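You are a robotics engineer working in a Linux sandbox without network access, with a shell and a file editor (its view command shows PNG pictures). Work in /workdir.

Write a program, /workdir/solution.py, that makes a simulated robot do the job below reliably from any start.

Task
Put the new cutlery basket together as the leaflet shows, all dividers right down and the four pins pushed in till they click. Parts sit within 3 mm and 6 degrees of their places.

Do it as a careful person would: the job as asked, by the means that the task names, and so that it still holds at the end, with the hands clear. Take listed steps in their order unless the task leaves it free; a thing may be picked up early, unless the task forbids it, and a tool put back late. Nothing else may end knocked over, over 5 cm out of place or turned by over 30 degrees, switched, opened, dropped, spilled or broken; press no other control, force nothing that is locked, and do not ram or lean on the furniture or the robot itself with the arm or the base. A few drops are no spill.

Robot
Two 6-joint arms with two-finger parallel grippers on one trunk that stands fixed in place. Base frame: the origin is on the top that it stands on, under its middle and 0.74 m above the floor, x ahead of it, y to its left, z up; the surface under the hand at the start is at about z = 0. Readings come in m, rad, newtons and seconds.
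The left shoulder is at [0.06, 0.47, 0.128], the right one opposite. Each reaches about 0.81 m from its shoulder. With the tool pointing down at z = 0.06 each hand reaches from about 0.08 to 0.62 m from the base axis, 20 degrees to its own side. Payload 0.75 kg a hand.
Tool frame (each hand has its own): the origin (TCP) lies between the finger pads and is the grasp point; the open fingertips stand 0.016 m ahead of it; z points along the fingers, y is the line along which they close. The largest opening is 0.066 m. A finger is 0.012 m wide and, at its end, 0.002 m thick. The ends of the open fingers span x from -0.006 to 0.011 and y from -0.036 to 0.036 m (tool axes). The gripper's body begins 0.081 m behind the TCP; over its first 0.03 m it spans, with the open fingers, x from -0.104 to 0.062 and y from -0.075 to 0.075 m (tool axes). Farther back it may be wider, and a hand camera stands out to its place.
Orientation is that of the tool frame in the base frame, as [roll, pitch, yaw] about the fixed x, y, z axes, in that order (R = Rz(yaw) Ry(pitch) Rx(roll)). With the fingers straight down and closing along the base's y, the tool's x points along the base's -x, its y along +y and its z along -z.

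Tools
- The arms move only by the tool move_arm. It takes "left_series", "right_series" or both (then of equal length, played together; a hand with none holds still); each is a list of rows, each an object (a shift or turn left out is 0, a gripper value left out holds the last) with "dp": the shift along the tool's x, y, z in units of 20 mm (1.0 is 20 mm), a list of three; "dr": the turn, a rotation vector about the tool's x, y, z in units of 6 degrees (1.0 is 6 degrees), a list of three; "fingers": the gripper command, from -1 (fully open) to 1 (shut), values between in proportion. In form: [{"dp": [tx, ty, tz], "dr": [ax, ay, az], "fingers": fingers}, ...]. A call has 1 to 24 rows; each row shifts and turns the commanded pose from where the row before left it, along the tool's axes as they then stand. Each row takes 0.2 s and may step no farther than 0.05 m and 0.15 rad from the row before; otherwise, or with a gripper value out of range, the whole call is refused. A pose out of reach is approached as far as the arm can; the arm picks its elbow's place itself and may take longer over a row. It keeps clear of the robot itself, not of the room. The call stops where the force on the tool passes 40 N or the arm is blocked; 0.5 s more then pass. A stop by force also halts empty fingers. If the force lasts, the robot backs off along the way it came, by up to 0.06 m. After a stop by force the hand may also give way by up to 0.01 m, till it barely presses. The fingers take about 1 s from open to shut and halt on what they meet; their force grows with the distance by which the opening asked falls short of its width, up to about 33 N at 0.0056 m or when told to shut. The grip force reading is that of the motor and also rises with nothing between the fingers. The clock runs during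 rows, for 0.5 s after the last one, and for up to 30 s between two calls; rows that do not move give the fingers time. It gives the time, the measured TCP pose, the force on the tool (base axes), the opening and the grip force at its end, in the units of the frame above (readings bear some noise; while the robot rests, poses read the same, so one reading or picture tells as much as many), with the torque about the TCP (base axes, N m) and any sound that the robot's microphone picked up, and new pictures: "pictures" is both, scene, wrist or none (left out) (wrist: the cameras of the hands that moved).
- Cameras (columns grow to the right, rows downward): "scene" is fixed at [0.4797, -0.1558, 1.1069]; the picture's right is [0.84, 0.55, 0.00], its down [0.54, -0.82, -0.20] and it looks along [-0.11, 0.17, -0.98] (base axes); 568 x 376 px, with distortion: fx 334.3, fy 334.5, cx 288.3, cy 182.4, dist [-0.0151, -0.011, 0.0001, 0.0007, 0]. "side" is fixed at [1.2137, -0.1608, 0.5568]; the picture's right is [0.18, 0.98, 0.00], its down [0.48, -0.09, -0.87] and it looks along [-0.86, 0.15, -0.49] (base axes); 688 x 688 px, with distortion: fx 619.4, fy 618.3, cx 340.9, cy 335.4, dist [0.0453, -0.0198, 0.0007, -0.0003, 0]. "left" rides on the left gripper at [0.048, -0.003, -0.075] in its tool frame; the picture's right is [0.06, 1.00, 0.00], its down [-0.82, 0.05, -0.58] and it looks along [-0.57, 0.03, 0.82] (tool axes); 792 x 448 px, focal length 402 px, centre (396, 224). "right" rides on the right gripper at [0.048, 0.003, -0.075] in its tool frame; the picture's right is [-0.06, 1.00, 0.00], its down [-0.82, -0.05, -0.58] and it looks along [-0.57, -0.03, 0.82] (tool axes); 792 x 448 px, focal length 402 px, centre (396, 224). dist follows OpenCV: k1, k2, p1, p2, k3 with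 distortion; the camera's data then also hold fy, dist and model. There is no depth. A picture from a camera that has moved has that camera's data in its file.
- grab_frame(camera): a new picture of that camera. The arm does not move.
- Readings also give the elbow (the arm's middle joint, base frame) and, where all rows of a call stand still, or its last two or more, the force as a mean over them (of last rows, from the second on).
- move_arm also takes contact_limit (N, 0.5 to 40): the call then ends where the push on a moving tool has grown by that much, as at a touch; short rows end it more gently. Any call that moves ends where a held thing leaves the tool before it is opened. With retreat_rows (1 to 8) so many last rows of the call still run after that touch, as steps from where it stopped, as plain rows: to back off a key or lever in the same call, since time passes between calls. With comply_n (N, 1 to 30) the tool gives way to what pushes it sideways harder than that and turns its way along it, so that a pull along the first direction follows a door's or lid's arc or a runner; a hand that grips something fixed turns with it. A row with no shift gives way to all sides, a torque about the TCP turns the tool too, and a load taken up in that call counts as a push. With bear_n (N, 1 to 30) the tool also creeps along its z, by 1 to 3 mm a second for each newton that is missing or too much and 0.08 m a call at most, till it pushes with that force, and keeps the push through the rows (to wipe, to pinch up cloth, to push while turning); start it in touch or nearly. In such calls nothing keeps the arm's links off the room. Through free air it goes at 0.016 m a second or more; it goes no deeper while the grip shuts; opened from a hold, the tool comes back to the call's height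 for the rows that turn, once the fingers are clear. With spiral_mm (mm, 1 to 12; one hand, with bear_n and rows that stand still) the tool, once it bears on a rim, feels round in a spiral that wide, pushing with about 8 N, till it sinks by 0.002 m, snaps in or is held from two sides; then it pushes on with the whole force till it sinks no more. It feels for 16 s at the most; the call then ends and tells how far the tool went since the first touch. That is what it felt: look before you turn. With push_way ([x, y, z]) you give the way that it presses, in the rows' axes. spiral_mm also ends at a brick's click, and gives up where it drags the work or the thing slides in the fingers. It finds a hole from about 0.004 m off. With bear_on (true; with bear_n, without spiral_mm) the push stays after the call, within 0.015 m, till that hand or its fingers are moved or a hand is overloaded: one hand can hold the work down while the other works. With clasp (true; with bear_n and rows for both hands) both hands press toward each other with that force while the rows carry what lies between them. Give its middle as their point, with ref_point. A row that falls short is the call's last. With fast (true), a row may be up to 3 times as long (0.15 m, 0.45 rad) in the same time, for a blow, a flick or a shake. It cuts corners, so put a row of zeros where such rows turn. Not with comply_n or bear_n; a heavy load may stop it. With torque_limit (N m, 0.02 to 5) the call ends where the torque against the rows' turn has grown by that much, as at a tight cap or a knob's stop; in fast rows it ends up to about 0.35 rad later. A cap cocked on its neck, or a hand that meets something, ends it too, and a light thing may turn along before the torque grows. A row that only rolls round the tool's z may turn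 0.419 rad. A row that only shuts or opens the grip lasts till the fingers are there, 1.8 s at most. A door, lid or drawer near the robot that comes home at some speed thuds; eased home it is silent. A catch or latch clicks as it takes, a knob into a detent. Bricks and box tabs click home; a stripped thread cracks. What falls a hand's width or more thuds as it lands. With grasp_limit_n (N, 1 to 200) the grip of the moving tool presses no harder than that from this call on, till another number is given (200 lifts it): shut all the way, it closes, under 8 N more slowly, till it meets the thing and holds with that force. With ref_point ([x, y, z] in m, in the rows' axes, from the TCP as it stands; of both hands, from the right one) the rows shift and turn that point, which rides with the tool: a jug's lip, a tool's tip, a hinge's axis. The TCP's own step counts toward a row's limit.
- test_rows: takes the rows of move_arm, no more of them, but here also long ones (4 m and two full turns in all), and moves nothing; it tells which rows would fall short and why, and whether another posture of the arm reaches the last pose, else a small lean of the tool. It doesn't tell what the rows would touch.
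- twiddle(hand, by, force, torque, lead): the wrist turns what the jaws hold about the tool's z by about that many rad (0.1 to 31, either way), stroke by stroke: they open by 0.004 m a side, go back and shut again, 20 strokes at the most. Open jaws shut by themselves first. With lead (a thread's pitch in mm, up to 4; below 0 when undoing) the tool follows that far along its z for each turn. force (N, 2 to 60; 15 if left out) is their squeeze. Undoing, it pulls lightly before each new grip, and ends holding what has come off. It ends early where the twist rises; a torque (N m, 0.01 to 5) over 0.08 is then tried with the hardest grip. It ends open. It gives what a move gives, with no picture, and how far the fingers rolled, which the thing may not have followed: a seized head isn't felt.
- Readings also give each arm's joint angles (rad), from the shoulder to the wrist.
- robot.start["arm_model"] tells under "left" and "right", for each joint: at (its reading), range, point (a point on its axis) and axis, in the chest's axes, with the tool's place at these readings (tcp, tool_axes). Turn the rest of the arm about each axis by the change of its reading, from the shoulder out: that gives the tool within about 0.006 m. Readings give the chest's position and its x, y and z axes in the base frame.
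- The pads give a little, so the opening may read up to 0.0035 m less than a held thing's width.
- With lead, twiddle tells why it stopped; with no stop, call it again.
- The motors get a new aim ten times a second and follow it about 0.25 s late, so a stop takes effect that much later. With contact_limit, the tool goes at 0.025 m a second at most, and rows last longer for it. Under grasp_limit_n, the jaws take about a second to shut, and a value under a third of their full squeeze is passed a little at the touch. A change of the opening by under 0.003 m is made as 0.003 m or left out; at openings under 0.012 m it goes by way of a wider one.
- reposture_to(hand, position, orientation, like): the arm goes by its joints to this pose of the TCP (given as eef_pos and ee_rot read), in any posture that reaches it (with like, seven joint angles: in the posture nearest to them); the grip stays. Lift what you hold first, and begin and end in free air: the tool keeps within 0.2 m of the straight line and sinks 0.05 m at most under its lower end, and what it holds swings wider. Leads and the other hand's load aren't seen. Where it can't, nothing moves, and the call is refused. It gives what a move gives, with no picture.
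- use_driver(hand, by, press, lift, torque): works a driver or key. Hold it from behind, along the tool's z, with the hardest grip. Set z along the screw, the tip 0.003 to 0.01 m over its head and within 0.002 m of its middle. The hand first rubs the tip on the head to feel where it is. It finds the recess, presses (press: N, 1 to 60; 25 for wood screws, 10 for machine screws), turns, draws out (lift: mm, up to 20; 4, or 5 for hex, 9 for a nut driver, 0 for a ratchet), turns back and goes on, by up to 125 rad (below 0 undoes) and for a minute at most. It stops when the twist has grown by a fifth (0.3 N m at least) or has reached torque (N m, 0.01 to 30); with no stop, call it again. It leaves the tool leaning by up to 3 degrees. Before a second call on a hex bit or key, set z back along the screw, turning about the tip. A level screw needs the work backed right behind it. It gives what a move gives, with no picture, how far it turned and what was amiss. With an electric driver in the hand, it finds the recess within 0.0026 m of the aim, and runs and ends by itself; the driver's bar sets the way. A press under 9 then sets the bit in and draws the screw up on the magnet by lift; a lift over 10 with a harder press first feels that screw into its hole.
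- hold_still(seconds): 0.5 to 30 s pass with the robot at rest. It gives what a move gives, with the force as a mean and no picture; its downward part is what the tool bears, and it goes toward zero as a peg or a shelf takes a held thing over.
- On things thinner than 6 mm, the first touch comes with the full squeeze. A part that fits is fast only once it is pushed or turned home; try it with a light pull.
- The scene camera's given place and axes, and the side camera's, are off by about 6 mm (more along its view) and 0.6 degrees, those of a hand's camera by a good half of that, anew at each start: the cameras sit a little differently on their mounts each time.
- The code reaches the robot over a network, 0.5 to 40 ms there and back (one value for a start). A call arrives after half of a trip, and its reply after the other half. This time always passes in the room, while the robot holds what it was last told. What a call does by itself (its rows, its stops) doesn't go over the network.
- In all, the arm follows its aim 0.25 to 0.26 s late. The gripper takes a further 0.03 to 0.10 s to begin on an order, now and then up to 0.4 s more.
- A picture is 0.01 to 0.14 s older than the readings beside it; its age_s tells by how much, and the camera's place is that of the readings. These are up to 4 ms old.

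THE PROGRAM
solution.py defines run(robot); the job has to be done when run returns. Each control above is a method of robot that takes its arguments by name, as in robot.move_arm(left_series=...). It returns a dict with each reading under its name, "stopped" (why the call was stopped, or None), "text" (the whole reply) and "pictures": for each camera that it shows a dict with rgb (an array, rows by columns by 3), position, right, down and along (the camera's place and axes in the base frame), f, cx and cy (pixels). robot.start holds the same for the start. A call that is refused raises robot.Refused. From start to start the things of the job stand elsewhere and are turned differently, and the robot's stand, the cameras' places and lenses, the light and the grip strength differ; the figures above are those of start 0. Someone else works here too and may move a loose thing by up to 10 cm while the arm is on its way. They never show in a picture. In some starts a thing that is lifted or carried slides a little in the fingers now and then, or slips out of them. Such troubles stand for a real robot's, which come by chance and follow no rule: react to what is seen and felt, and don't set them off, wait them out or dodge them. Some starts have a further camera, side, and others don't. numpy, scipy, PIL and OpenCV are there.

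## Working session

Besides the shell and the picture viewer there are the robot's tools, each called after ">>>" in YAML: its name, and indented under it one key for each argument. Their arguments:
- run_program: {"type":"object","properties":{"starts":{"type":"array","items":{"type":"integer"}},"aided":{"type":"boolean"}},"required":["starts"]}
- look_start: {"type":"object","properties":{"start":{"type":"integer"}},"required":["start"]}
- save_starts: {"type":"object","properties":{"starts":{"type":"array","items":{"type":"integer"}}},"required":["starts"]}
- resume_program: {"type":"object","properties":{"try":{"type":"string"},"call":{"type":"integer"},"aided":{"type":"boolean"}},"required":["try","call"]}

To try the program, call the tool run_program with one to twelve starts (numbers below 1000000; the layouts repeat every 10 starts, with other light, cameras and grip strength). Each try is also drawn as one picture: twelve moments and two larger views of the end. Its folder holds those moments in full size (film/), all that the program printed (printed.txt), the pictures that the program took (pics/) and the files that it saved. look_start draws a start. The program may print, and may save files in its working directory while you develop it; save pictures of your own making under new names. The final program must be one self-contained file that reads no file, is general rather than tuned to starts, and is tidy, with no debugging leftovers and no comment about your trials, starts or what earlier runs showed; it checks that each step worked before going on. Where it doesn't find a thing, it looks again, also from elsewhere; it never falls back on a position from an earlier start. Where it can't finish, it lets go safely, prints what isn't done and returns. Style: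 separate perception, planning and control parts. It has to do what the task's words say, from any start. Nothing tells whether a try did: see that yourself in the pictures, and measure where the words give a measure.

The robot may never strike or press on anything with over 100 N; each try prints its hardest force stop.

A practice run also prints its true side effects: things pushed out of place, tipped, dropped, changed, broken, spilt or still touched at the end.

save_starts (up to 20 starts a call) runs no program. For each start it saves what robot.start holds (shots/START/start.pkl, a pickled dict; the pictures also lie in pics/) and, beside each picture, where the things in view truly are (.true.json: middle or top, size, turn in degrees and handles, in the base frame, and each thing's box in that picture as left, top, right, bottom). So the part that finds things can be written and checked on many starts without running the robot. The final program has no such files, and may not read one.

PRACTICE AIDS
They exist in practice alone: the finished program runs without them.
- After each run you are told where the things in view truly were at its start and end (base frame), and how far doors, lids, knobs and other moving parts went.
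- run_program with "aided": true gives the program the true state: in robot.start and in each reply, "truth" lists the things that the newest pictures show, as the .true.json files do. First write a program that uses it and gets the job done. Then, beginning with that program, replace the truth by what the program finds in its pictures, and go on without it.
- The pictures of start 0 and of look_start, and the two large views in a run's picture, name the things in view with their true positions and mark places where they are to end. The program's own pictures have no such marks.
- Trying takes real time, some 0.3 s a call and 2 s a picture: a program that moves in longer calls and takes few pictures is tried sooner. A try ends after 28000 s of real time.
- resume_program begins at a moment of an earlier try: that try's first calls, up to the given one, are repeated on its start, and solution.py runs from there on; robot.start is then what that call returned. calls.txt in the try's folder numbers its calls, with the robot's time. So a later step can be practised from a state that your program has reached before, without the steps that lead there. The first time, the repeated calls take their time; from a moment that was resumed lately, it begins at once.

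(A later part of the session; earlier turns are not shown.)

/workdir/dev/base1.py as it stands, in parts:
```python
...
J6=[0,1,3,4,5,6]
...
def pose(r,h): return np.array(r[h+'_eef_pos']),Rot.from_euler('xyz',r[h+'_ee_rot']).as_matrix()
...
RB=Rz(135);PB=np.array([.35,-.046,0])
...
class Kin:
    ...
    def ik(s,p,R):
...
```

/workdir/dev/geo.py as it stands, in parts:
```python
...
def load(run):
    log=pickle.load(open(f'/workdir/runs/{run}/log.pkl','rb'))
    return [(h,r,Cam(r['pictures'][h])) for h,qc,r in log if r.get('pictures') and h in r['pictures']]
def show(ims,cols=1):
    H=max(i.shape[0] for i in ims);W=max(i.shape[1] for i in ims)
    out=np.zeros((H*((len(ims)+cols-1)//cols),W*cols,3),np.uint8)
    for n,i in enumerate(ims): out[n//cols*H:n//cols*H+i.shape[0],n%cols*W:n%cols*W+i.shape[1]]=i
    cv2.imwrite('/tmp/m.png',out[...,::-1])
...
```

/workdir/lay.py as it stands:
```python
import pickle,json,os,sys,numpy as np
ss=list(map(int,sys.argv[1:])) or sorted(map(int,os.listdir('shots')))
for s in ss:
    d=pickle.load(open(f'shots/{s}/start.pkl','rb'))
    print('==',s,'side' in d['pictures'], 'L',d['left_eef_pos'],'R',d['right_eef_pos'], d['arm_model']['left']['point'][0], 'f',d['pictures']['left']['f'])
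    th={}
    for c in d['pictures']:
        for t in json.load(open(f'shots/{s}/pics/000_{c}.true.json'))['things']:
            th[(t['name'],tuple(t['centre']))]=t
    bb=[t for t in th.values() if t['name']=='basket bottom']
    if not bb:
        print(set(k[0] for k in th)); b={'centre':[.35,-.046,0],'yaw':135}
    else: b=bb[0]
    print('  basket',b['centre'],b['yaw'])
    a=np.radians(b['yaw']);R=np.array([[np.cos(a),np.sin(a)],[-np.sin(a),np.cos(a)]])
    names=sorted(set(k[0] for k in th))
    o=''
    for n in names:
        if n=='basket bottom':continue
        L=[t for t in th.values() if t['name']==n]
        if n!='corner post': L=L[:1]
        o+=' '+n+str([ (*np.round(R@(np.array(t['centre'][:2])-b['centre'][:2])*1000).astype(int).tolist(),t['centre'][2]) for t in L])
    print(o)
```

```bash
cd /workdir; ls; ls dev runs
```

```text
dev
lay.py
mont.py
pics
runs
shots
solution.py
start0
dev:
b1.py
b2.py
b3.py
b4.py
b5.py
base0.py
base1.py
e2.py
e3.py
geo.py
kin0.py

runs:
002_start1
003_start1
004_start1
```

```bash
cd /workdir; cat dev/base1.py; cat dev/geo.py
```

```text
import numpy as np, cv2, pickle, time
from scipy.spatial.transform import Rotation as Rot
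np.set_printoptions(precision=4,suppress=True,linewidth=170)
J6=[0,1,3,4,5,6]
def rotv(v): return Rot.from_rotvec(v).as_matrix()
def vec(R): return Rot.from_matrix(R).as_rotvec()
def Rz(a): return rotv([0,0,np.radians(a)])
def Ry(a): return rotv([0,np.radians(a),0])
def pose(r,h): return np.array(r[h+'_eef_pos']),Rot.from_euler('xyz',r[h+'_ee_rot']).as_matrix()
DOWN=np.diag([-1.,1,-1])
RB=Rz(135);PB=np.array([.35,-.046,0])
def B(x,y,z): return PB+RB@np.array([x,y,z])/1000
def tool(yaw,tilt=0): return RB@Rz(yaw)@Ry(-tilt)@DOWN
class Kin:
    def __init__(s,h):
        s.sg=-1 if h=='left' else 1
        s.S=np.array([.06,-.47*s.sg,.128])
        s.pt=s.S+np.array([[0,0,0],[0,0,0],[.0596,0,.3],[.0596,0,.6],[.0596,0,.6],[.0596,0,.6]])
        z=[0,0,s.sg];y=[0,1,0]
        s.ax=np.array([z,y,y,z,y,z],float);s.tcp=s.S+[.0596,0,.7998]
    def fk(s,q):
        R=np.eye(3);t=np.zeros(3);P=[];A=[]
        for i in range(6):
            P.append(R@s.pt[i]+t);A.append(R@s.ax[i])
            Ri=rotv(s.ax[i]*q[i]);t=t+R@(s.pt[i]-Ri@s.pt[i]);R=R@Ri
        p=R@s.tcp+t;P=np.array(P);A=np.array(A)
        return p,R,np.vstack([np.cross(A,p-P).T,A.T]),P,A
    def ik(s,p,R):
        w=p-R[:,2]*.1998-s.S;az=np.arctan2(w[1],w[0]);r=np.hypot(w[0],w[1]);d=np.hypot(r,w[2])
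        a=np.hypot(.0596,.3);b=.3;o=np.arctan2(.0596,.3)
        c=(d*d-a*a-b*b)/(2*a*b)
        if c>0.999: raise ValueError(f'reach {d}')
        e=np.arccos(c);q1=np.arctan2(r,w[2])-np.arctan2(b*np.sin(e),a+b*np.cos(e))-o;q2=e+o
        W=(rotv([0,0,az])@rotv([0,q1+q2,0])).T@R
        q3,q4,q5=Rot.from_matrix(W).as_euler('ZYZ')
        return np.array([az*s.sg,q1,q2,q3*s.sg,q4,q5*s.sg])
class Arm:
    def __init__(s,robot,h):
        s.r=robot;s.h=h;s.k=Kin(h);s.p,s.R=pose(robot.start,h);s.last=robot.start;s.log=[]
    def row(s,p,R):
        o={'dp':(s.R.T@(p-s.p)/0.02).tolist(),'dr':(vec(s.R.T@R)/np.radians(6)).tolist()};s.p,s.R=p,R;return o
    def send(s,rows,pic=None,**k):
        while rows:
            kw=dict(k)
            if pic and len(rows)<=24: kw['pictures']=pic
            r=s.r.move_arm(**{s.h+'_series':rows[:24]},**kw);rows=rows[24:]
            if 'reach' in r['text'] or r['stopped']: print('!!',r['stopped'],[l for l in r['text'].split('\n') if 'reach' in l])
        s.last=r;s.log.append((s.h,s.k.ik(s.p,s.R),r));return r
    def goq(s,q,pic=None,hold=0,**k):
        q0=s.k.ik(s.p,s.R);p,R=s.k.fk(q)[:2]
        n=1
        while True:
            P=[s.k.fk(q0+(q-q0)*i/n)[:2] for i in range(n+1)]
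            if all(np.linalg.norm(a[0]-b[0])<.03 and np.linalg.norm(vec(a[1].T@b[1]))<.13 for a,b in zip(P,P[1:])): break
            n+=1
        return s.send([s.row(*x) for x in P[1:]]+[{'dp':[0,0,0]}]*hold,pic,**k)
    def go(s,p,R=None,pic=None,**k):
        q=s.k.ik(p,s.R if R is None else R);r=s.goq(q,pic,**k);s.show(r);return r
    def grip(s,f,pic=None,**k): return s.send([{'fingers':f}],pic,**k)
    def show(s,r):
        qc=s.k.ik(s.p,s.R);q=s.k.ik(*pose(r,s.h))
        print(s.h,'t',r['t'],'qc',qc,'qc-q',np.round((qc-q)*1000,1),'F',r[s.h+'_force'])
import sys;sys.path.insert(0,'/workdir/dev')
from base1 import *
from scipy.optimize import least_squares
class Cam:
    # pose in B frame, mm
    def __init__(s,pic):
        s.img=pic['rgb'];s.f=pic['f'];s.c=np.array([pic['cx'],pic['cy']])
        s.p=RB.T@(np.array(pic['position'])-PB)*1000
        s.R=Rot.from_matrix(RB.T@np.array([pic['right'],pic['down'],pic['along']]).T).as_matrix()
    def proj(s,X):
        x=(np.asarray(X,float)-s.p)@s.R
        return x[...,:2]/x[...,2:]*s.f+s.c
    def ray(s,uv):
        uv=np.asarray(uv,float);d=np.concatenate([(uv-s.c)/s.f,np.ones(uv.shape[:-1]+(1,))],-1)@s.R.T
        return d
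    def plane(s,uv,z,ax=2):
        d=s.ray(uv);return s.p+d*((z-s.p[ax])/d[...,ax])[...,None]
    def moved(s,x):
        import copy;o=copy.copy(s);o.p=s.p+x[:3];o.R=rotv(x[3:6])@s.R;return o
def ortho(c,z,x0,x1,y0,y1,k=3):
    X,Y=np.meshgrid(np.arange(x0,x1,1/k),np.arange(y1,y0,-1/k))
    uv=c.proj(np.stack([X,Y,np.full_like(X,z)],-1)).astype(np.float32)
    return cv2.remap(c.img,uv[...,0],uv[...,1],cv2.INTER_CUBIC)
def holes(img):
    g=cv2.GaussianBlur(img.astype(np.float32).mean(2),(0,0),.6)
    bg=cv2.morphologyEx(g,cv2.MORPH_CLOSE,np.ones((21,21),np.uint8));bg=cv2.GaussianBlur(bg,(0,0),2)
    m=((g<.62*bg)&(bg>35)).astype(np.uint8)
    n,l,st,ce=cv2.connectedComponentsWithStats(m,connectivity=4)
    ok=(st[:,4]>8)&(st[:,2]<26)&(st[:,3]<26)&(st[:,4]>.45*st[:,2]*st[:,3])&(st[:,0]>0)&(st[:,1]>0)&(st[:,0]+st[:,2]<img.shape[1])&(st[:,1]+st[:,3]<img.shape[0])
    return ce[ok],st[ok]
def load(run):
    log=pickle.load(open(f'/workdir/runs/{run}/log.pkl','rb'))
    return [(h,r,Cam(r['pictures'][h])) for h,qc,r in log if r.get('pictures') and h in r['pictures']]
def show(ims,cols=1):
    H=max(i.shape[0] for i in ims);W=max(i.shape[1] for i in ims)
    out=np.zeros((H*((len(ims)+cols-1)//cols),W*cols,3),np.uint8)
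    for n,i in enumerate(ims): out[n//cols*H:n//cols*H+i.shape[0],n%cols*W:n%cols*W+i.shape[1]]=i
    cv2.imwrite('/tmp/m.png',out[...,::-1])
def lattice(c,z=15,pitch=12):
    ce,st=holes(c.img)
    if len(ce)<12: return None
    P=c.plane(ce,z)[:,:2]/pitch
    best=None
    d=P[:,None]-P[None]
    nb=sum((np.linalg.norm(d-np.array(o),axis=2)<.3).any(1).astype(int) for o in [(1,0),(-1,0),(0,1),(0,-1),(1,1),(-1,1),(1,-1),(-1,-1)])
    for s in np.argsort(-nb)[:5]:
        if nb[s]<5: break
        G=P-P[s]
        for rad in (1.5,2.5,4,6,9,13,20,30,30):
            I=np.round(G);m=(np.linalg.norm(G-I,axis=1)<(.3 if rad<3 else .15 if rad<25 else .08))&(np.abs(I).max(1)<rad)
            if m.sum()<5: break
            H,_=cv2.findHomography(ce[m],I[m])
            if H is None: break
            G=cv2.perspectiveTransform(ce[None],H)[0]
        else:
            if best is None or m.sum()>len(best[0]): best=(ce[m],I[m]+np.round(P[s]-[0,.5])+[0,.5])
    return best
def pnp(c,uv,X):
    r=least_squares(lambda x:(c.moved(x).proj(X)-uv).ravel(),np.zeros(6),loss='soft_l1',f_scale=.5,x_scale=[1,1,1,.005,.005,.005])
    return c.moved(r.x),r.x,np.sqrt(np.mean(r.fun**2))
def ring(x,y,z,r,n=48):
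    a=np.linspace(0,2*np.pi,n+1);return np.stack([x+r*np.cos(a),y+r*np.sin(a),np.full(n+1,z)],1)
def draw(im,c,L,col=(255,0,255),k=1):
    for P in L:
        P=np.array(P,float)
        if len(P)<10: P=np.concatenate([np.linspace(a,b,20) for a,b in zip(P,P[1:])])
        ok=((P-c.p)@c.R)[:,2]>20
        if ok.sum()>1: cv2.polylines(im,[np.clip(((c.proj(P[ok])+.5)*k-.5)*16,-1e6,1e6).astype(np.int32)],False,col,1,cv2.LINE_AA,4)
    return im
def fix(c,zf=15):
    b=lattice(c,zf)
    if b is None or len(b[0])<25: return None
    uv,I=b;c2,x,e=pnp(c,uv,np.c_[I*12,np.full(len(I),zf)])
    g=cv2.GaussianBlur(c.img.astype(np.float32).mean(2),(0,0),1.0)
    t=np.linspace(-1,1,60);S=[]
    for sx in range(-6,7):
        for sy in range(-6,7):
            o=np.array([sx,sy,0])*12.;J=I+[sx,sy];sc=[]
            out=((np.abs(J[:,0])>11)|(np.abs(J[:,1])>8.6)).sum()
            for s in (-1,1):
                for P,n in ((np.c_[t*120,0*t+s*105,0*t+72],np.array([0,1,0])),(np.c_[0*t+s*135,t*90,0*t+72],np.array([1,0,0]))):
                    v=[]
                    ok=((P-o-c2.p)@c2.R)[:,2]>20
                    for k in (-4,0,4):
                        u=c2.proj(P+k*n-o).astype(np.float32);ok&=(u[:,0]>0)&(u[:,0]<791)&(u[:,1]>0)&(u[:,1]<447)
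                        v.append(cv2.remap(g,u[None,:,0],u[None,:,1],cv2.INTER_LINEAR)[0])
                    sc.append(np.clip(v[1]-np.maximum(v[0],v[2]),-10,30)[ok].sum())
            S.append((sum(sc)-30*out,sx,sy))
    S.sort(reverse=True)
    return c2.moved(np.array([S[0][1]*12,S[0][2]*12,0,0,0,0.])),S[0][0],S[1][0]
def grid(o,x0,x1,y0,y1,k,step=10):
    o=o.copy()
    for x in np.arange(np.ceil(x0/step)*step,x1,step):
        u=int(round((x-x0)*k));o[::4,min(u,o.shape[1]-1)]=(255,0,255);cv2.putText(o,'%g'%x,(u+2,10),0,.35,(255,255,0),1)
    for y in np.arange(np.ceil(y0/step)*step,y1,step):
        v=min(int(round((y1-y)*k)),o.shape[0]-1);o[v,::4]=(255,0,255);cv2.putText(o,'%g'%y,(0,v-2),0,.35,(255,255,0),1)
    return o
def og(c,z,x0,x1,y0,y1,k,step=10): return grid(ortho(c,z,x0,x1,y0,y1,k),x0,x1,y0,y1,k,step)
def camtool(r,h):
    p,R=pose(r,h);c=r['pictures'][h]
    Rc=Rot.from_matrix(np.array([c['right'],c['down'],c['along']]).T).as_matrix()
    return R.T@(np.array(c['position'])-p),R.T@Rc
def grav(k,q):
    p,R,J,P,A=k.fk(q)
    pts=[(P[1]+P[2])/2,(P[2]+P[4])/2,P[4]+(p-P[4])*.4];m=[.8,.7,.9];first=[1,2,5]
    t=np.zeros(6)
    for x,mm,f in zip(pts,m,first):
        for j in range(f+1): t[j]+=np.cross(x-P[j],[0,0,-9.81*mm])@A[j]
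    return t
def model(h,r,x):
    k=Kin(h);q=k.ik(*pose(r,h));tc,Rc=camtool(r,h);g=grav(k,q)
    p,R=k.fk(q+x[:6]+x[12:18]*g+x[18:24]*np.tanh(g/.1))[:2]
    return RB.T@(p+R@(tc+x[6:9])-PB)*1000,RB.T@R@rotv(x[9:12])@Rc
SIG=np.r_[[.02,.02,.02,.05,.05,.05],[.003]*3,[.005]*3,[.003]*6,[.005]*6]
def calib(h,obs,zsig=1,verbose=True):
    # obs: list of (r,cam with lattice ambiguity)
    x=np.zeros(24)
    for it,w in enumerate((0,.2,1,1)):
        T=[]
        for r,c in obs:
            p,R=model(h,r,x);T.append(c.moved(np.r_[np.round((p-c.p)[:2]/12)*12,0,0,0,0]))
        def f(x):
            o=[]
            for (r,_),c in zip(obs,T):
                p,R=model(h,r,x);o.append(np.r_[(p-c.p)*[w,w,1/zsig],vec(R@c.R.T)/.003])
            return np.r_[np.ravel(o),x/SIG]
        s=least_squares(f,x,loss='soft_l1',x_scale=SIG);x=s.x
    if verbose:
        print('off',np.degrees(x[:6]).round(2),'he',(x[6:9]*1000).round(1),np.degrees(x[9:12]).round(2),'comp',x[12:18]*1000,'play',x[18:]*1000)
        for (r,_),c in zip(obs,T):
            p,R=model(h,r,x);print((p-c.p).round(1),np.degrees(vec(R@c.R.T)).round(2))
    return x,T
def samp(ch,uv): 
    uv=uv.astype(np.float32);return cv2.remap(ch,uv[...,0],uv[...,1],cv2.INTER_LINEAR,borderMode=cv2.BORDER_REPLICATE)
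def fingermask(c):
    m=np.zeros(c.img.shape[:2],np.uint8)
    g=cv2.blur(c.img.max(2),(3,3));m=(g<62).astype(np.uint8);m[:120]=0
    m=cv2.morphologyEx(m,cv2.MORPH_OPEN,np.ones((9,9),np.uint8))
    n,l,st,_=cv2.connectedComponentsWithStats(m)
    return cv2.dilate((np.isin(l,[i for i in range(1,n) if st[i,4]>8000])).astype(np.uint8),np.ones((15,15),np.uint8))
def edges(c,ch,X,T,N,rng,thr,mask=None):
    u=c.proj(X);t=c.proj(X+T*.5)-u;n=np.c_[-t[:,1],t[:,0]];n/=np.linalg.norm(n,axis=1)[:,None]+1e-9
    n*=np.sign(((c.proj(X+N*.5)-u)*n).sum(1))[:,None]
    s=np.arange(-rng-1,rng+1.01,.5);P=samp(ch,u[:,None]+s[None,:,None]*n[:,None])
    g=P[:,2:]-P[:,:-2];s=s[1:-1];i=np.argmax(g[:,1:-1],1)+1;a=np.arange(len(u))
    d=s[i]+.25*(g[a,i-1]-g[a,i+1])/(g[a,i-1]-2*g[a,i]+g[a,i+1]-1e-6)
    ok=(g[a,i]>thr)&(g[a,i]>=g[a,i-1])&(g[a,i]>=g[a,i+1])&(((X-c.p)@c.R)[:,2]>20)&(u>rng+1).all(1)&(u<np.array(ch.shape[::-1])-rng-2).all(1)
    if mask is not None: ok&=samp(mask,u[None])[0]==0
    return ok,u+d[:,None]*n,n
```

```bash
cd /workdir; python3 -c "
import json
d=json.load(open('shots/0/pics/000_scene.true.json'))
for x in (d if isinstance(d,list) else d.items()): print(x)
" | cut -c1-330; ls shots/0/pics runs/003_start1 | head -30; cat mont.py
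```

```text
('time_s', 0.0)
('things', [{'name': 'long divider', 'centre': [0.506, -0.159, 0.037], 'size': [0.264, 0.004, 0.05], 'yaw': -135.0, 'tilt': 0, 'foot_top_z': [0.012, 0.062], 'box': [253, 245, 338, 264]}, {'name': 'long divider', 'centre': [0.535, -0.189, 0.037], 'size': [0.264, 0.004, 0.05], 'yaw': -135.0, 'tilt': 0, 'foot_top_z': [0.012, 0.062]
runs/003_start1:
calls.txt
film
film.png
log.pkl
pics
printed.txt
solution.py

shots/0/pics:
000_left.json
000_left.png
000_left.true.json
000_right.json
000_right.png
000_right.true.json
000_scene.json
000_scene.png
000_scene.true.json
000_side.json
000_side.png
000_side.true.json
import sys,cv2,numpy as np,os
# mont.py cols scale files...
cols=int(sys.argv[1]);k=float(sys.argv[2]);ims=[]
for f in sys.argv[3:]:
    im=cv2.imread(f);im=cv2.resize(im,None,fx=k,fy=k,interpolation=cv2.INTER_AREA if k<1 else cv2.INTER_CUBIC)
    cv2.putText(im,os.path.basename(f)[:-4],(5,18),0,0.6,(255,0,255),2);ims.append(im)
H=max(i.shape[0] for i in ims);W=max(i.shape[1] for i in ims)
out=np.zeros((H*((len(ims)+cols-1)//cols),W*cols,3),np.uint8)
for n,i in enumerate(ims): out[n//cols*H:n//cols*H+i.shape[0],n%cols*W:n%cols*W+i.shape[1]]=i
cv2.imwrite('/tmp/m.png',out)
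```

View /workdir/shots/0/pics/000_side.png

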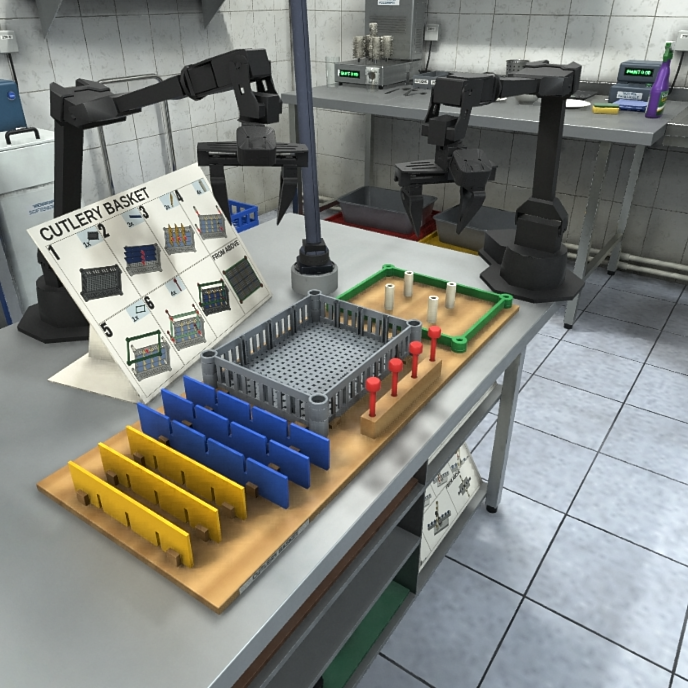

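View /workdir/shots/0/pics/000_scene.png

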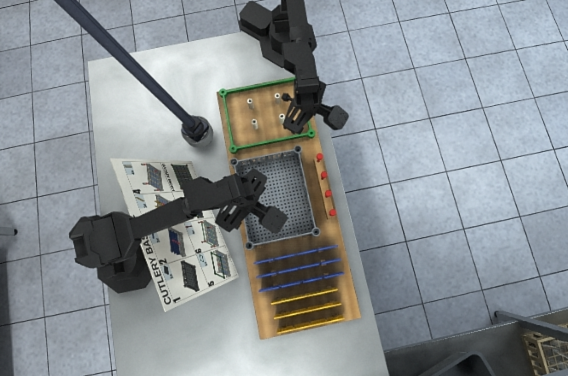

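View /workdir/shots/0/pics/000_right.png

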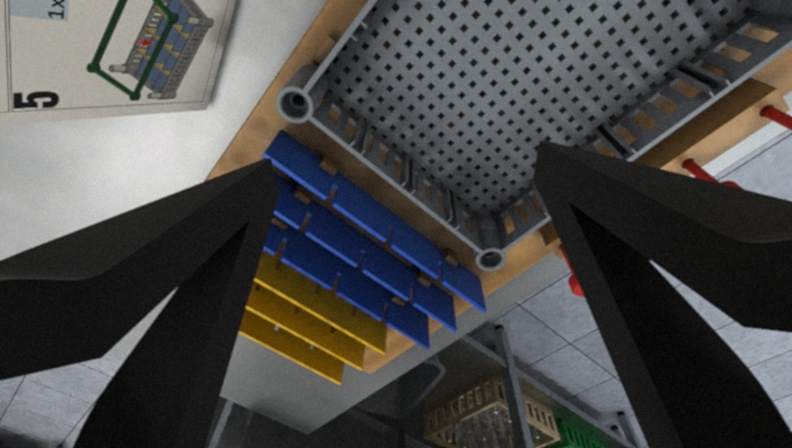

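View /workdir/shots/0/pics/000_left.png

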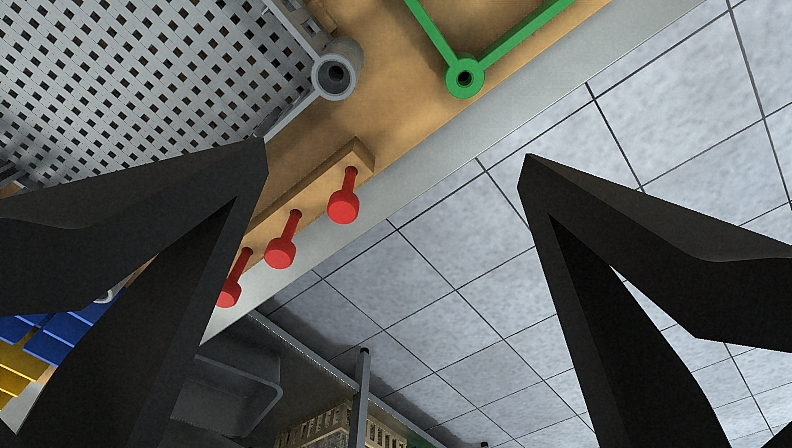

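```bash
cd /workdir; python3 lay.py 2>/dev/null | cut -c1-200 | head -40; python3 - <<'E'
import sys;sys.path.insert(0,'dev')
from geo import *
log=pickle.load(open('runs/003_start1/log.pkl','rb'))
D=[];E=[]
for h,qc,r in log:
    k=Kin(h);q=np.array(r[h+'_joint angles'])[J6];q2=k.ik(*pose(r,h));D.append(q-q2)
    u=2*np.pi/4096
    E.append(np.r_[np.exp(2j*np.pi*q/u),np.exp(2j*np.pi*q2/u)])
print(np.mean(D,0)*1000,np.std(D,0)*1000);print(np.abs(np.mean(E,0)))
r=log[5][2];print({k:v for k,v in r.items() if k not in('pictures','text')});print(r['text'])
s=pickle.load(open('shots/0/start.pkl','rb'));print({k:v for k,v in s['pictures']['left'].items() if k!='rgb'});print({k:v for k,v in s['pictures']['scene'].items() if k!='rgb'});print(s['arm_model']['left'])
E
```

```text
== 0 True L [0.3153, 0.1603, 0.233] R [0.3278, -0.1283, 0.2757] [0.06, 0.47, -0.048] f 401.8
  basket [0.35, -0.046, 0.042] 135.0
 basket rim[(298, -30, 0.022)] corner post[(260, -78, 0.037), (260, 17, 0.037), (336, -77, 0.037), (336, 18, 0.037)] locking pin[(-90, -165, 0.056)] long divider[(-190, -30, 0.037)] short divider[(-31
== 1 True L [0.3101, 0.1702, 0.2721] R [0.3288, -0.7151, 0.2504] [0.06, 0.47, -0.048] f 401.8
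  basket [0.35, -0.046, 0.042] 135.0
 basket rim[(298, -30, 0.022)] corner post[(260, -78, 0.037), (260, 17, 0.037), (336, -77, 0.037), (336, 18, 0.037)] locking pin[(-90, -165, 0.056)] long divider[(-190, -30, 0.037)] short divider[(-31
== 2 True L [0.3209, 0.1478, 0.2325] R [0.3143, -0.1587, 0.2859] [0.06, 0.47, -0.048] f 401.8
{'locking pin', 'basket rim', 'cutlery basket leaflet', 'corner post', 'short divider', 'long divider'}
  basket [0.35, -0.046, 0] 135
 basket rim[(298, -30, 0.022)] corner post[(260, -78, 0.037), (260, 17, 0.037), (336, -77, 0.037), (336, 18, 0.037)] cutlery basket leaflet[(-47, 264, 0.133)] locking pin[(-90, -165, 0.056)] long divi
== 3 True L [0.3263, 0.1358, 0.2327] R [0.3295, -0.7151, 0.2751] [0.06, 0.47, -0.048] f 401.8
  basket [0.35, -0.046, 0.042] 135.0
 basket rim[(298, -30, 0.022)] corner post[(260, -78, 0.037), (260, 17, 0.037), (336, -77, 0.037), (117, -201, 0.025)] locking pin[(-90, -165, 0.056)] long divider[(-190, -30, 0.037)] short divider[(-
== 4 True L [0.3217, 0.145, 0.2328] R [0.3282, -0.7143, 0.2225] [0.06, 0.47, -0.048] f 401.8
  basket [0.35, -0.046, 0.042] 135.0
 basket rim[(298, -30, 0.022)] corner post[(151, -179, 0.037), (260, 17, 0.037), (336, -77, 0.037), (336, 18, 0.037)] locking pin[(-90, -165, 0.056)] long divider[(-190, -30, 0.037)] short divider[(-3
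== 6 True L [0.3181, 0.1538, 0.2323] R [0.3285, -0.7146, 0.225] [0.06, 0.47, -0.048] f 401.8
  basket [0.35, -0.046, 0.042] 135.0
 basket rim[(298, -30, 0.022)] corner post[(260, -78, 0.037), (153, -186, 0.037), (336, -77, 0.037), (336, 18, 0.037)] locking pin[(-90, -165, 0.056)] long divider[(-190, -30, 0.037)] short divider[(-
== 7 True L [0.3348, 0.1113, 0.232] R [0.3287, -0.7145, 0.2233] [0.06, 0.47, -0.048] f 401.8
  basket [0.35, -0.046, 0.042] 135.0
 basket rim[(298, -30, 0.022)] corner post[(260, -78, 0.037), (260, 17, 0.037), (336, -77, 0.037), (336, 18, 0.037)] locking pin[(-90, -165, 0.056)] long divider[(-190, -30, 0.037)] short divider[(-31
== 8 True L [0.3139, 0.1621, 0.2654] R [0.3282, -0.7144, 0.2215] [0.06, 0.47, -0.048] f 401.8
  basket [0.35, -0.046, 0.042] 135.0
 basket rim[(298, -30, 0.022)] corner post[(134, -170, 0.037), (260, 17, 0.037), (336, -77, 0.037), (336, 18, 0.037)] locking pin[(-90, -165, 0.056)] long divider[(-190, -30, 0.037)] short divider[(-3
== 9 True L [0.3254, 0.1368, 0.2323] R [0.3294, -0.715, 0.2723] [0.06, 0.47, -0.048] f 401.8
  basket [0.35, -0.046, 0.042] 135.0
 basket rim[(298, -30, 0.022)] corner post[(152, -185, 0.037), (260, 17, 0.037), (336, -77, 0.037), (336, 18, 0.037)] locking pin[(-90, -165, 0.056)] long divider[(-190, -30, 0.037)] short divider[(-3
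== 10 True L [0.3267, 0.1341, 0.2321] R [0.3288, -0.7144, 0.2226] [0.06, 0.47, -0.048] f 401.8
  basket [0.35, -0.046, 0.042] 135.0
 basket rim[(298, -30, 0.022)] corner post[(260, -78, 0.037), (260, 17, 0.037), (336, -77, 0.037), (336, 18, 0.037)] locking pin[(-90, -165, 0.056)] long divider[(-190, -30, 0.037)] short divider[(-31
== 13 True L [0.3299, 0.1262, 0.2321] R [0.3289, -0.7142, 0.2214] [0.06, 0.47, -0.048] f 401.8
  basket [0.35, -0.046, 0.042] 135.0
 basket rim[(298, -30, 0.022)] corner post[(260, -78, 0.037), (260, 17, 0.037), (336, -77, 0.037), (117, -201, 0.025)] locking pin[(-90, -165, 0.056)] long divider[(-190, -30, 0.037)] short divider[(-
== 14 True L [0.3232, 0.1414, 0.2326] R [0.3281, -0.7144, 0.2234] [0.06, 0.47, -0.048] f 401.8
  basket [0.35, -0.046, 0.042] 135.0
 basket rim[(298, -30, 0.022)] corner post[(151, -179, 0.037), (260, 17, 0.037), (336, -77, 0.037), (336, 18, 0.037)] locking pin[(-90, -165, 0.056)] long divider[(-190, -30, 0.037)] short divider[(-3
== 15 True L [0.3255, 0.1378, 0.2795] R [0.329, -0.7147, 0.2464] [0.06, 0.47, -0.048] f 401.8
  basket [0.35, -0.046, 0.042] 135.0
 basket rim[(298, -30, 0.022)] corner post[(260, -78, 0.037), (260, 17, 0.037), (336, -77, 0.037), (336, 18, 0.037)] locking pin[(-90, -165, 0.056)] long divider[(-190, -30, 0.037)] short divider[(-31
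[ 0.1082  0.4849 -0.3613  0.0755  0.4939 -0.8296] [0.735  0.8199 0.9595 0.9964 1.0234 1.1507]
[0.0583 0.0151 0.047  0.0739 0.0999 0.1515 0.1026 0.2249 0.094  0.1261 0.0182 0.0158]
{'stopped': None, 't': 22.1, 'left_eef_pos': [0.2828, 0.0262, 0.1006], 'left_ee_rot': [-3.124, 0.011, -0.418], 'left_force': [6.0, -13.2, -0.5], 'left_moment': [0.04, -0.03, 0.12], 'left_finger_gap': 0.066, 'left_grip_force': 0.1, 'left_joint angles': [1.108, 0.539, 0.0, 1.213, -0.007, 1.407, -2.45], 'left_elbow': [0.1521, 0.286, 0.3549], 'right_eef_pos': [0.3286, -0.715, 0.2505], 'right_ee_rot': [3.124, -0.025, 3.136], 'right_force': [0.2, -0.2, -0.5], 'right_moment': [0.01, -0.03, 0.02], 'right_finger_gap': 0.066, 'right_grip_force': 0.0, 'right_joint angles': [-0.738, 0.037, 0.0, 1.452, -0.003, 1.682, -0.733], 'right_elbow': [0.1121, -0.5171, 0.426], "left joints allow a turn about the tool's z of": [0.524, -5.411], 'chest position': [0.0, 0.0, 0.128], 'chest axes': [[1.0, 0.0, 0.0], [0.0, 1.0, 0.0], [0.0, 0.0, 1.0]]}
t: 22.1
left_eef_pos: [0.2828, 0.0262, 0.1006]
left_ee_rot: [-3.124, 0.011, -0.418]
left_force: [6.0, -13.2, -0.5]
left_moment: [0.04, -0.03, 0.12]
left_finger_gap: 0.066
left_grip_force: 0.1
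left_joint angles: [1.108, 0.539, 0.0, 1.213, -0.007, 1.407, -2.45]
left_elbow: [0.1521, 0.286, 0.3549]
right_eef_pos: [0.3286, -0.715, 0.2505]
right_ee_rot: [3.124, -0.025, 3.136]
right_force: [0.2, -0.2, -0.5]
right_moment: [0.01, -0.03, 0.02]
right_finger_gap: 0.066
right_grip_force: 0.0
right_joint angles: [-0.738, 0.037, 0.0, 1.452, -0.003, 1.682, -0.733]
right_elbow: [0.1121, -0.5171, 0.426]
left joints allow a turn about the tool's z of: [0.524, -5.411]
chest position: [0.0, 0.0, 0.128]
chest axes: [[1.0, 0.0, 0.0], [0.0, 1.0, 0.0], [0.0, 0.0, 1.0]]
{'position': array([0.2682, 0.1558, 0.3075]), 'right': array([-0.0575,  0.9982,  0.0163]), 'down': array([0.8247, 0.0383, 0.5644]), 'along': array([ 0.5627,  0.0459, -0.8254]), 'f': 401.8, 'cx': 396.0, 'cy': 224.0, 'age_s': 0.017}
{'position': array([ 0.4797, -0.1558,  1.1069]), 'right': array([0.8362, 0.5484, 0.    ]), 'down': array([ 0.5375, -0.8197, -0.1981]), 'along': array([-0.1086,  0.1657, -0.9802]), 'f': 334.3, 'cx': 288.3, 'cy': 182.4, 'fy': 334.5, 'dist': array([-0.0151, -0.011 ,  0.0001,  0.0007,  0.    ]), 'model': 'radial', 'age_s': 0.085}
{'at': [0.88087, 0.15813, 0.00017, 1.35385, 0.00087, 1.65091, 0.87685], 'range': [[-3.05433, 3.05433], [-1.81514, 1.22173], [0.0, 0.0], [0.03491, 3.10669], [-3.05433, 3.05433], [-1.8326, 2.19911], [-3.05433, 3.05433]], 'point': [[0.06, 0.47, -0.048], [0.06, 0.47, 0.0], [0.06, 0.47, 0.0], [0.1275, 0.3882, 0.2869], [0.2546, 0.2342, 0.2987], [0.3181, 0.1572, 0.3046], [0.3166, 0.1589, 0.1999]], 'axis': [[0.0, 0.0, -1.0], [0.7713, 0.6365, 0.0], [0.0, 0.0, 0.0], [0.7713, 0.6365, 0.0], [-0.6354, 0.77, -0.0589], [0.7713, 0.6364, -0.0008], [0.0141, -0.0158, 0.9998]], 'slides': [False, False, False, False, False, False, False], 'tcp': [0.3154, 0.1604, 0.1049], 'tool_axes': [[-0.9999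, 0.0031, 0.0133], [0.0033, 0.9999, 0.0157], [-0.0133, 0.0158, -0.9998]]}
```

```bash
cd /workdir; python3 mont.py 4 0.72 $(for n in 0 1 2 3 4 6 7 8 9 10 13 14 15 16 18; do echo shots/$n/pics/000_scene.png; done)
```

```text
(no output)
```

View /tmp/m.png

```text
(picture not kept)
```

```bash
cd /workdir; python3 - <<'E'
import sys;sys.path.insert(0,'dev')
from geo import *
import json
# chromaticity histograms (log r/g, log b/g) for wrist and scene pictures
N=[0,1,2,3,4,6,7,8,9,10,13,14,15,16,18]
ims=[]
for cams in (['left','right'],['scene']):
  for wb in (0,1):
    H=np.zeros((400,400))
    for n in N:
        s=pickle.load(open(f'shots/{n}/start.pkl','rb'))
        for c in cams:
            im=cv2.GaussianBlur(s['pictures'][c]['rgb'].astype(np.float32),(0,0),.8).reshape(-1,3)
            im=im[im.max(1)>45]
            if wb:
                g=im[(im.max(1)-im.min(1))<.25*im.max(1)];w=np.median(g/g.mean(1,keepdims=True),0);im=im/w
                if c!='right':print(n,c,w.round(2),end='; ')
            ch=im/im.sum(1,keepdims=True)
            H+=np.histogram2d(ch[:,2],ch[:,0],400,[[0,1],[0,1]])[0]
    v=np.log1p(H)/np.log1p(H).max();b,r=np.mgrid[0:400,0:400]/400
    col=np.clip(np.stack([r,1-r-b,b],-1),0,1);col/=col.max(2,keepdims=True)
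    o=(col*v[...,None]**.7*255).astype(np.uint8);o[::40,::4]=200;o[::4,::40]=200
    ims.append(o)
show(ims,4)
for n in N:
    for c in ('scene','side'):
        try: d=json.load(open(f'shots/{n}/pics/000_{c}.true.json'))
        except: continue
        l=[t for t in d['things'] if 'leaflet' in t['name']]
        if l: print(n,(RB.T@(np.array(l[0]['centre'])-PB)*1000).round(),l[0]['size'],round(l[0]['yaw']-135,1));break
E
```

```text
0 left [0.96 1.01 1.04]; 1 left [0.93 1.   1.07]; 2 left [0.99 1.   1.01]; 3 left [0.88 1.   1.12]; 4 left [0.95 1.01 1.03]; 6 left [1.02 1.   0.98]; 7 left [0.95 1.   1.06]; 8 left [0.94 0.99 1.07]; 9 left [0.95 1.   1.05]; 10 left [0.94 1.01 1.05]; 13 left [1. 1. 1.]; 14 left [0.94 1.   1.05]; 15 left [0.92 1.01 1.07]; 16 left [0.96 0.97 1.07]; 18 left [0.91 1.   1.09]; 0 scene [0.94 1.   1.06]; 1 scene [0.94 1.   1.06]; 2 scene [1.07 0.98 0.95]; 3 scene [0.91 1.   1.1 ]; 4 scene [0.95 1.01 1.04]; 6 scene [0.98 1.   1.02]; 7 scene [0.96 1.   1.05]; 8 scene [0.99 0.99 1.02]; 9 scene [0.93 0.98 1.09]; 10 scene [0.95 1.01 1.04]; 13 scene [0.99 1.   1.01]; 14 scene [0.96 1.   1.04]; 15 scene [0.95 1.01 1.05]; 16 scene [0.92 0.98 1.1 ]; 18 scene [0.92 1.   1.08]; 2 [-47. 264. 133.] [0.42, 0.193, 0.265] 4.0
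```

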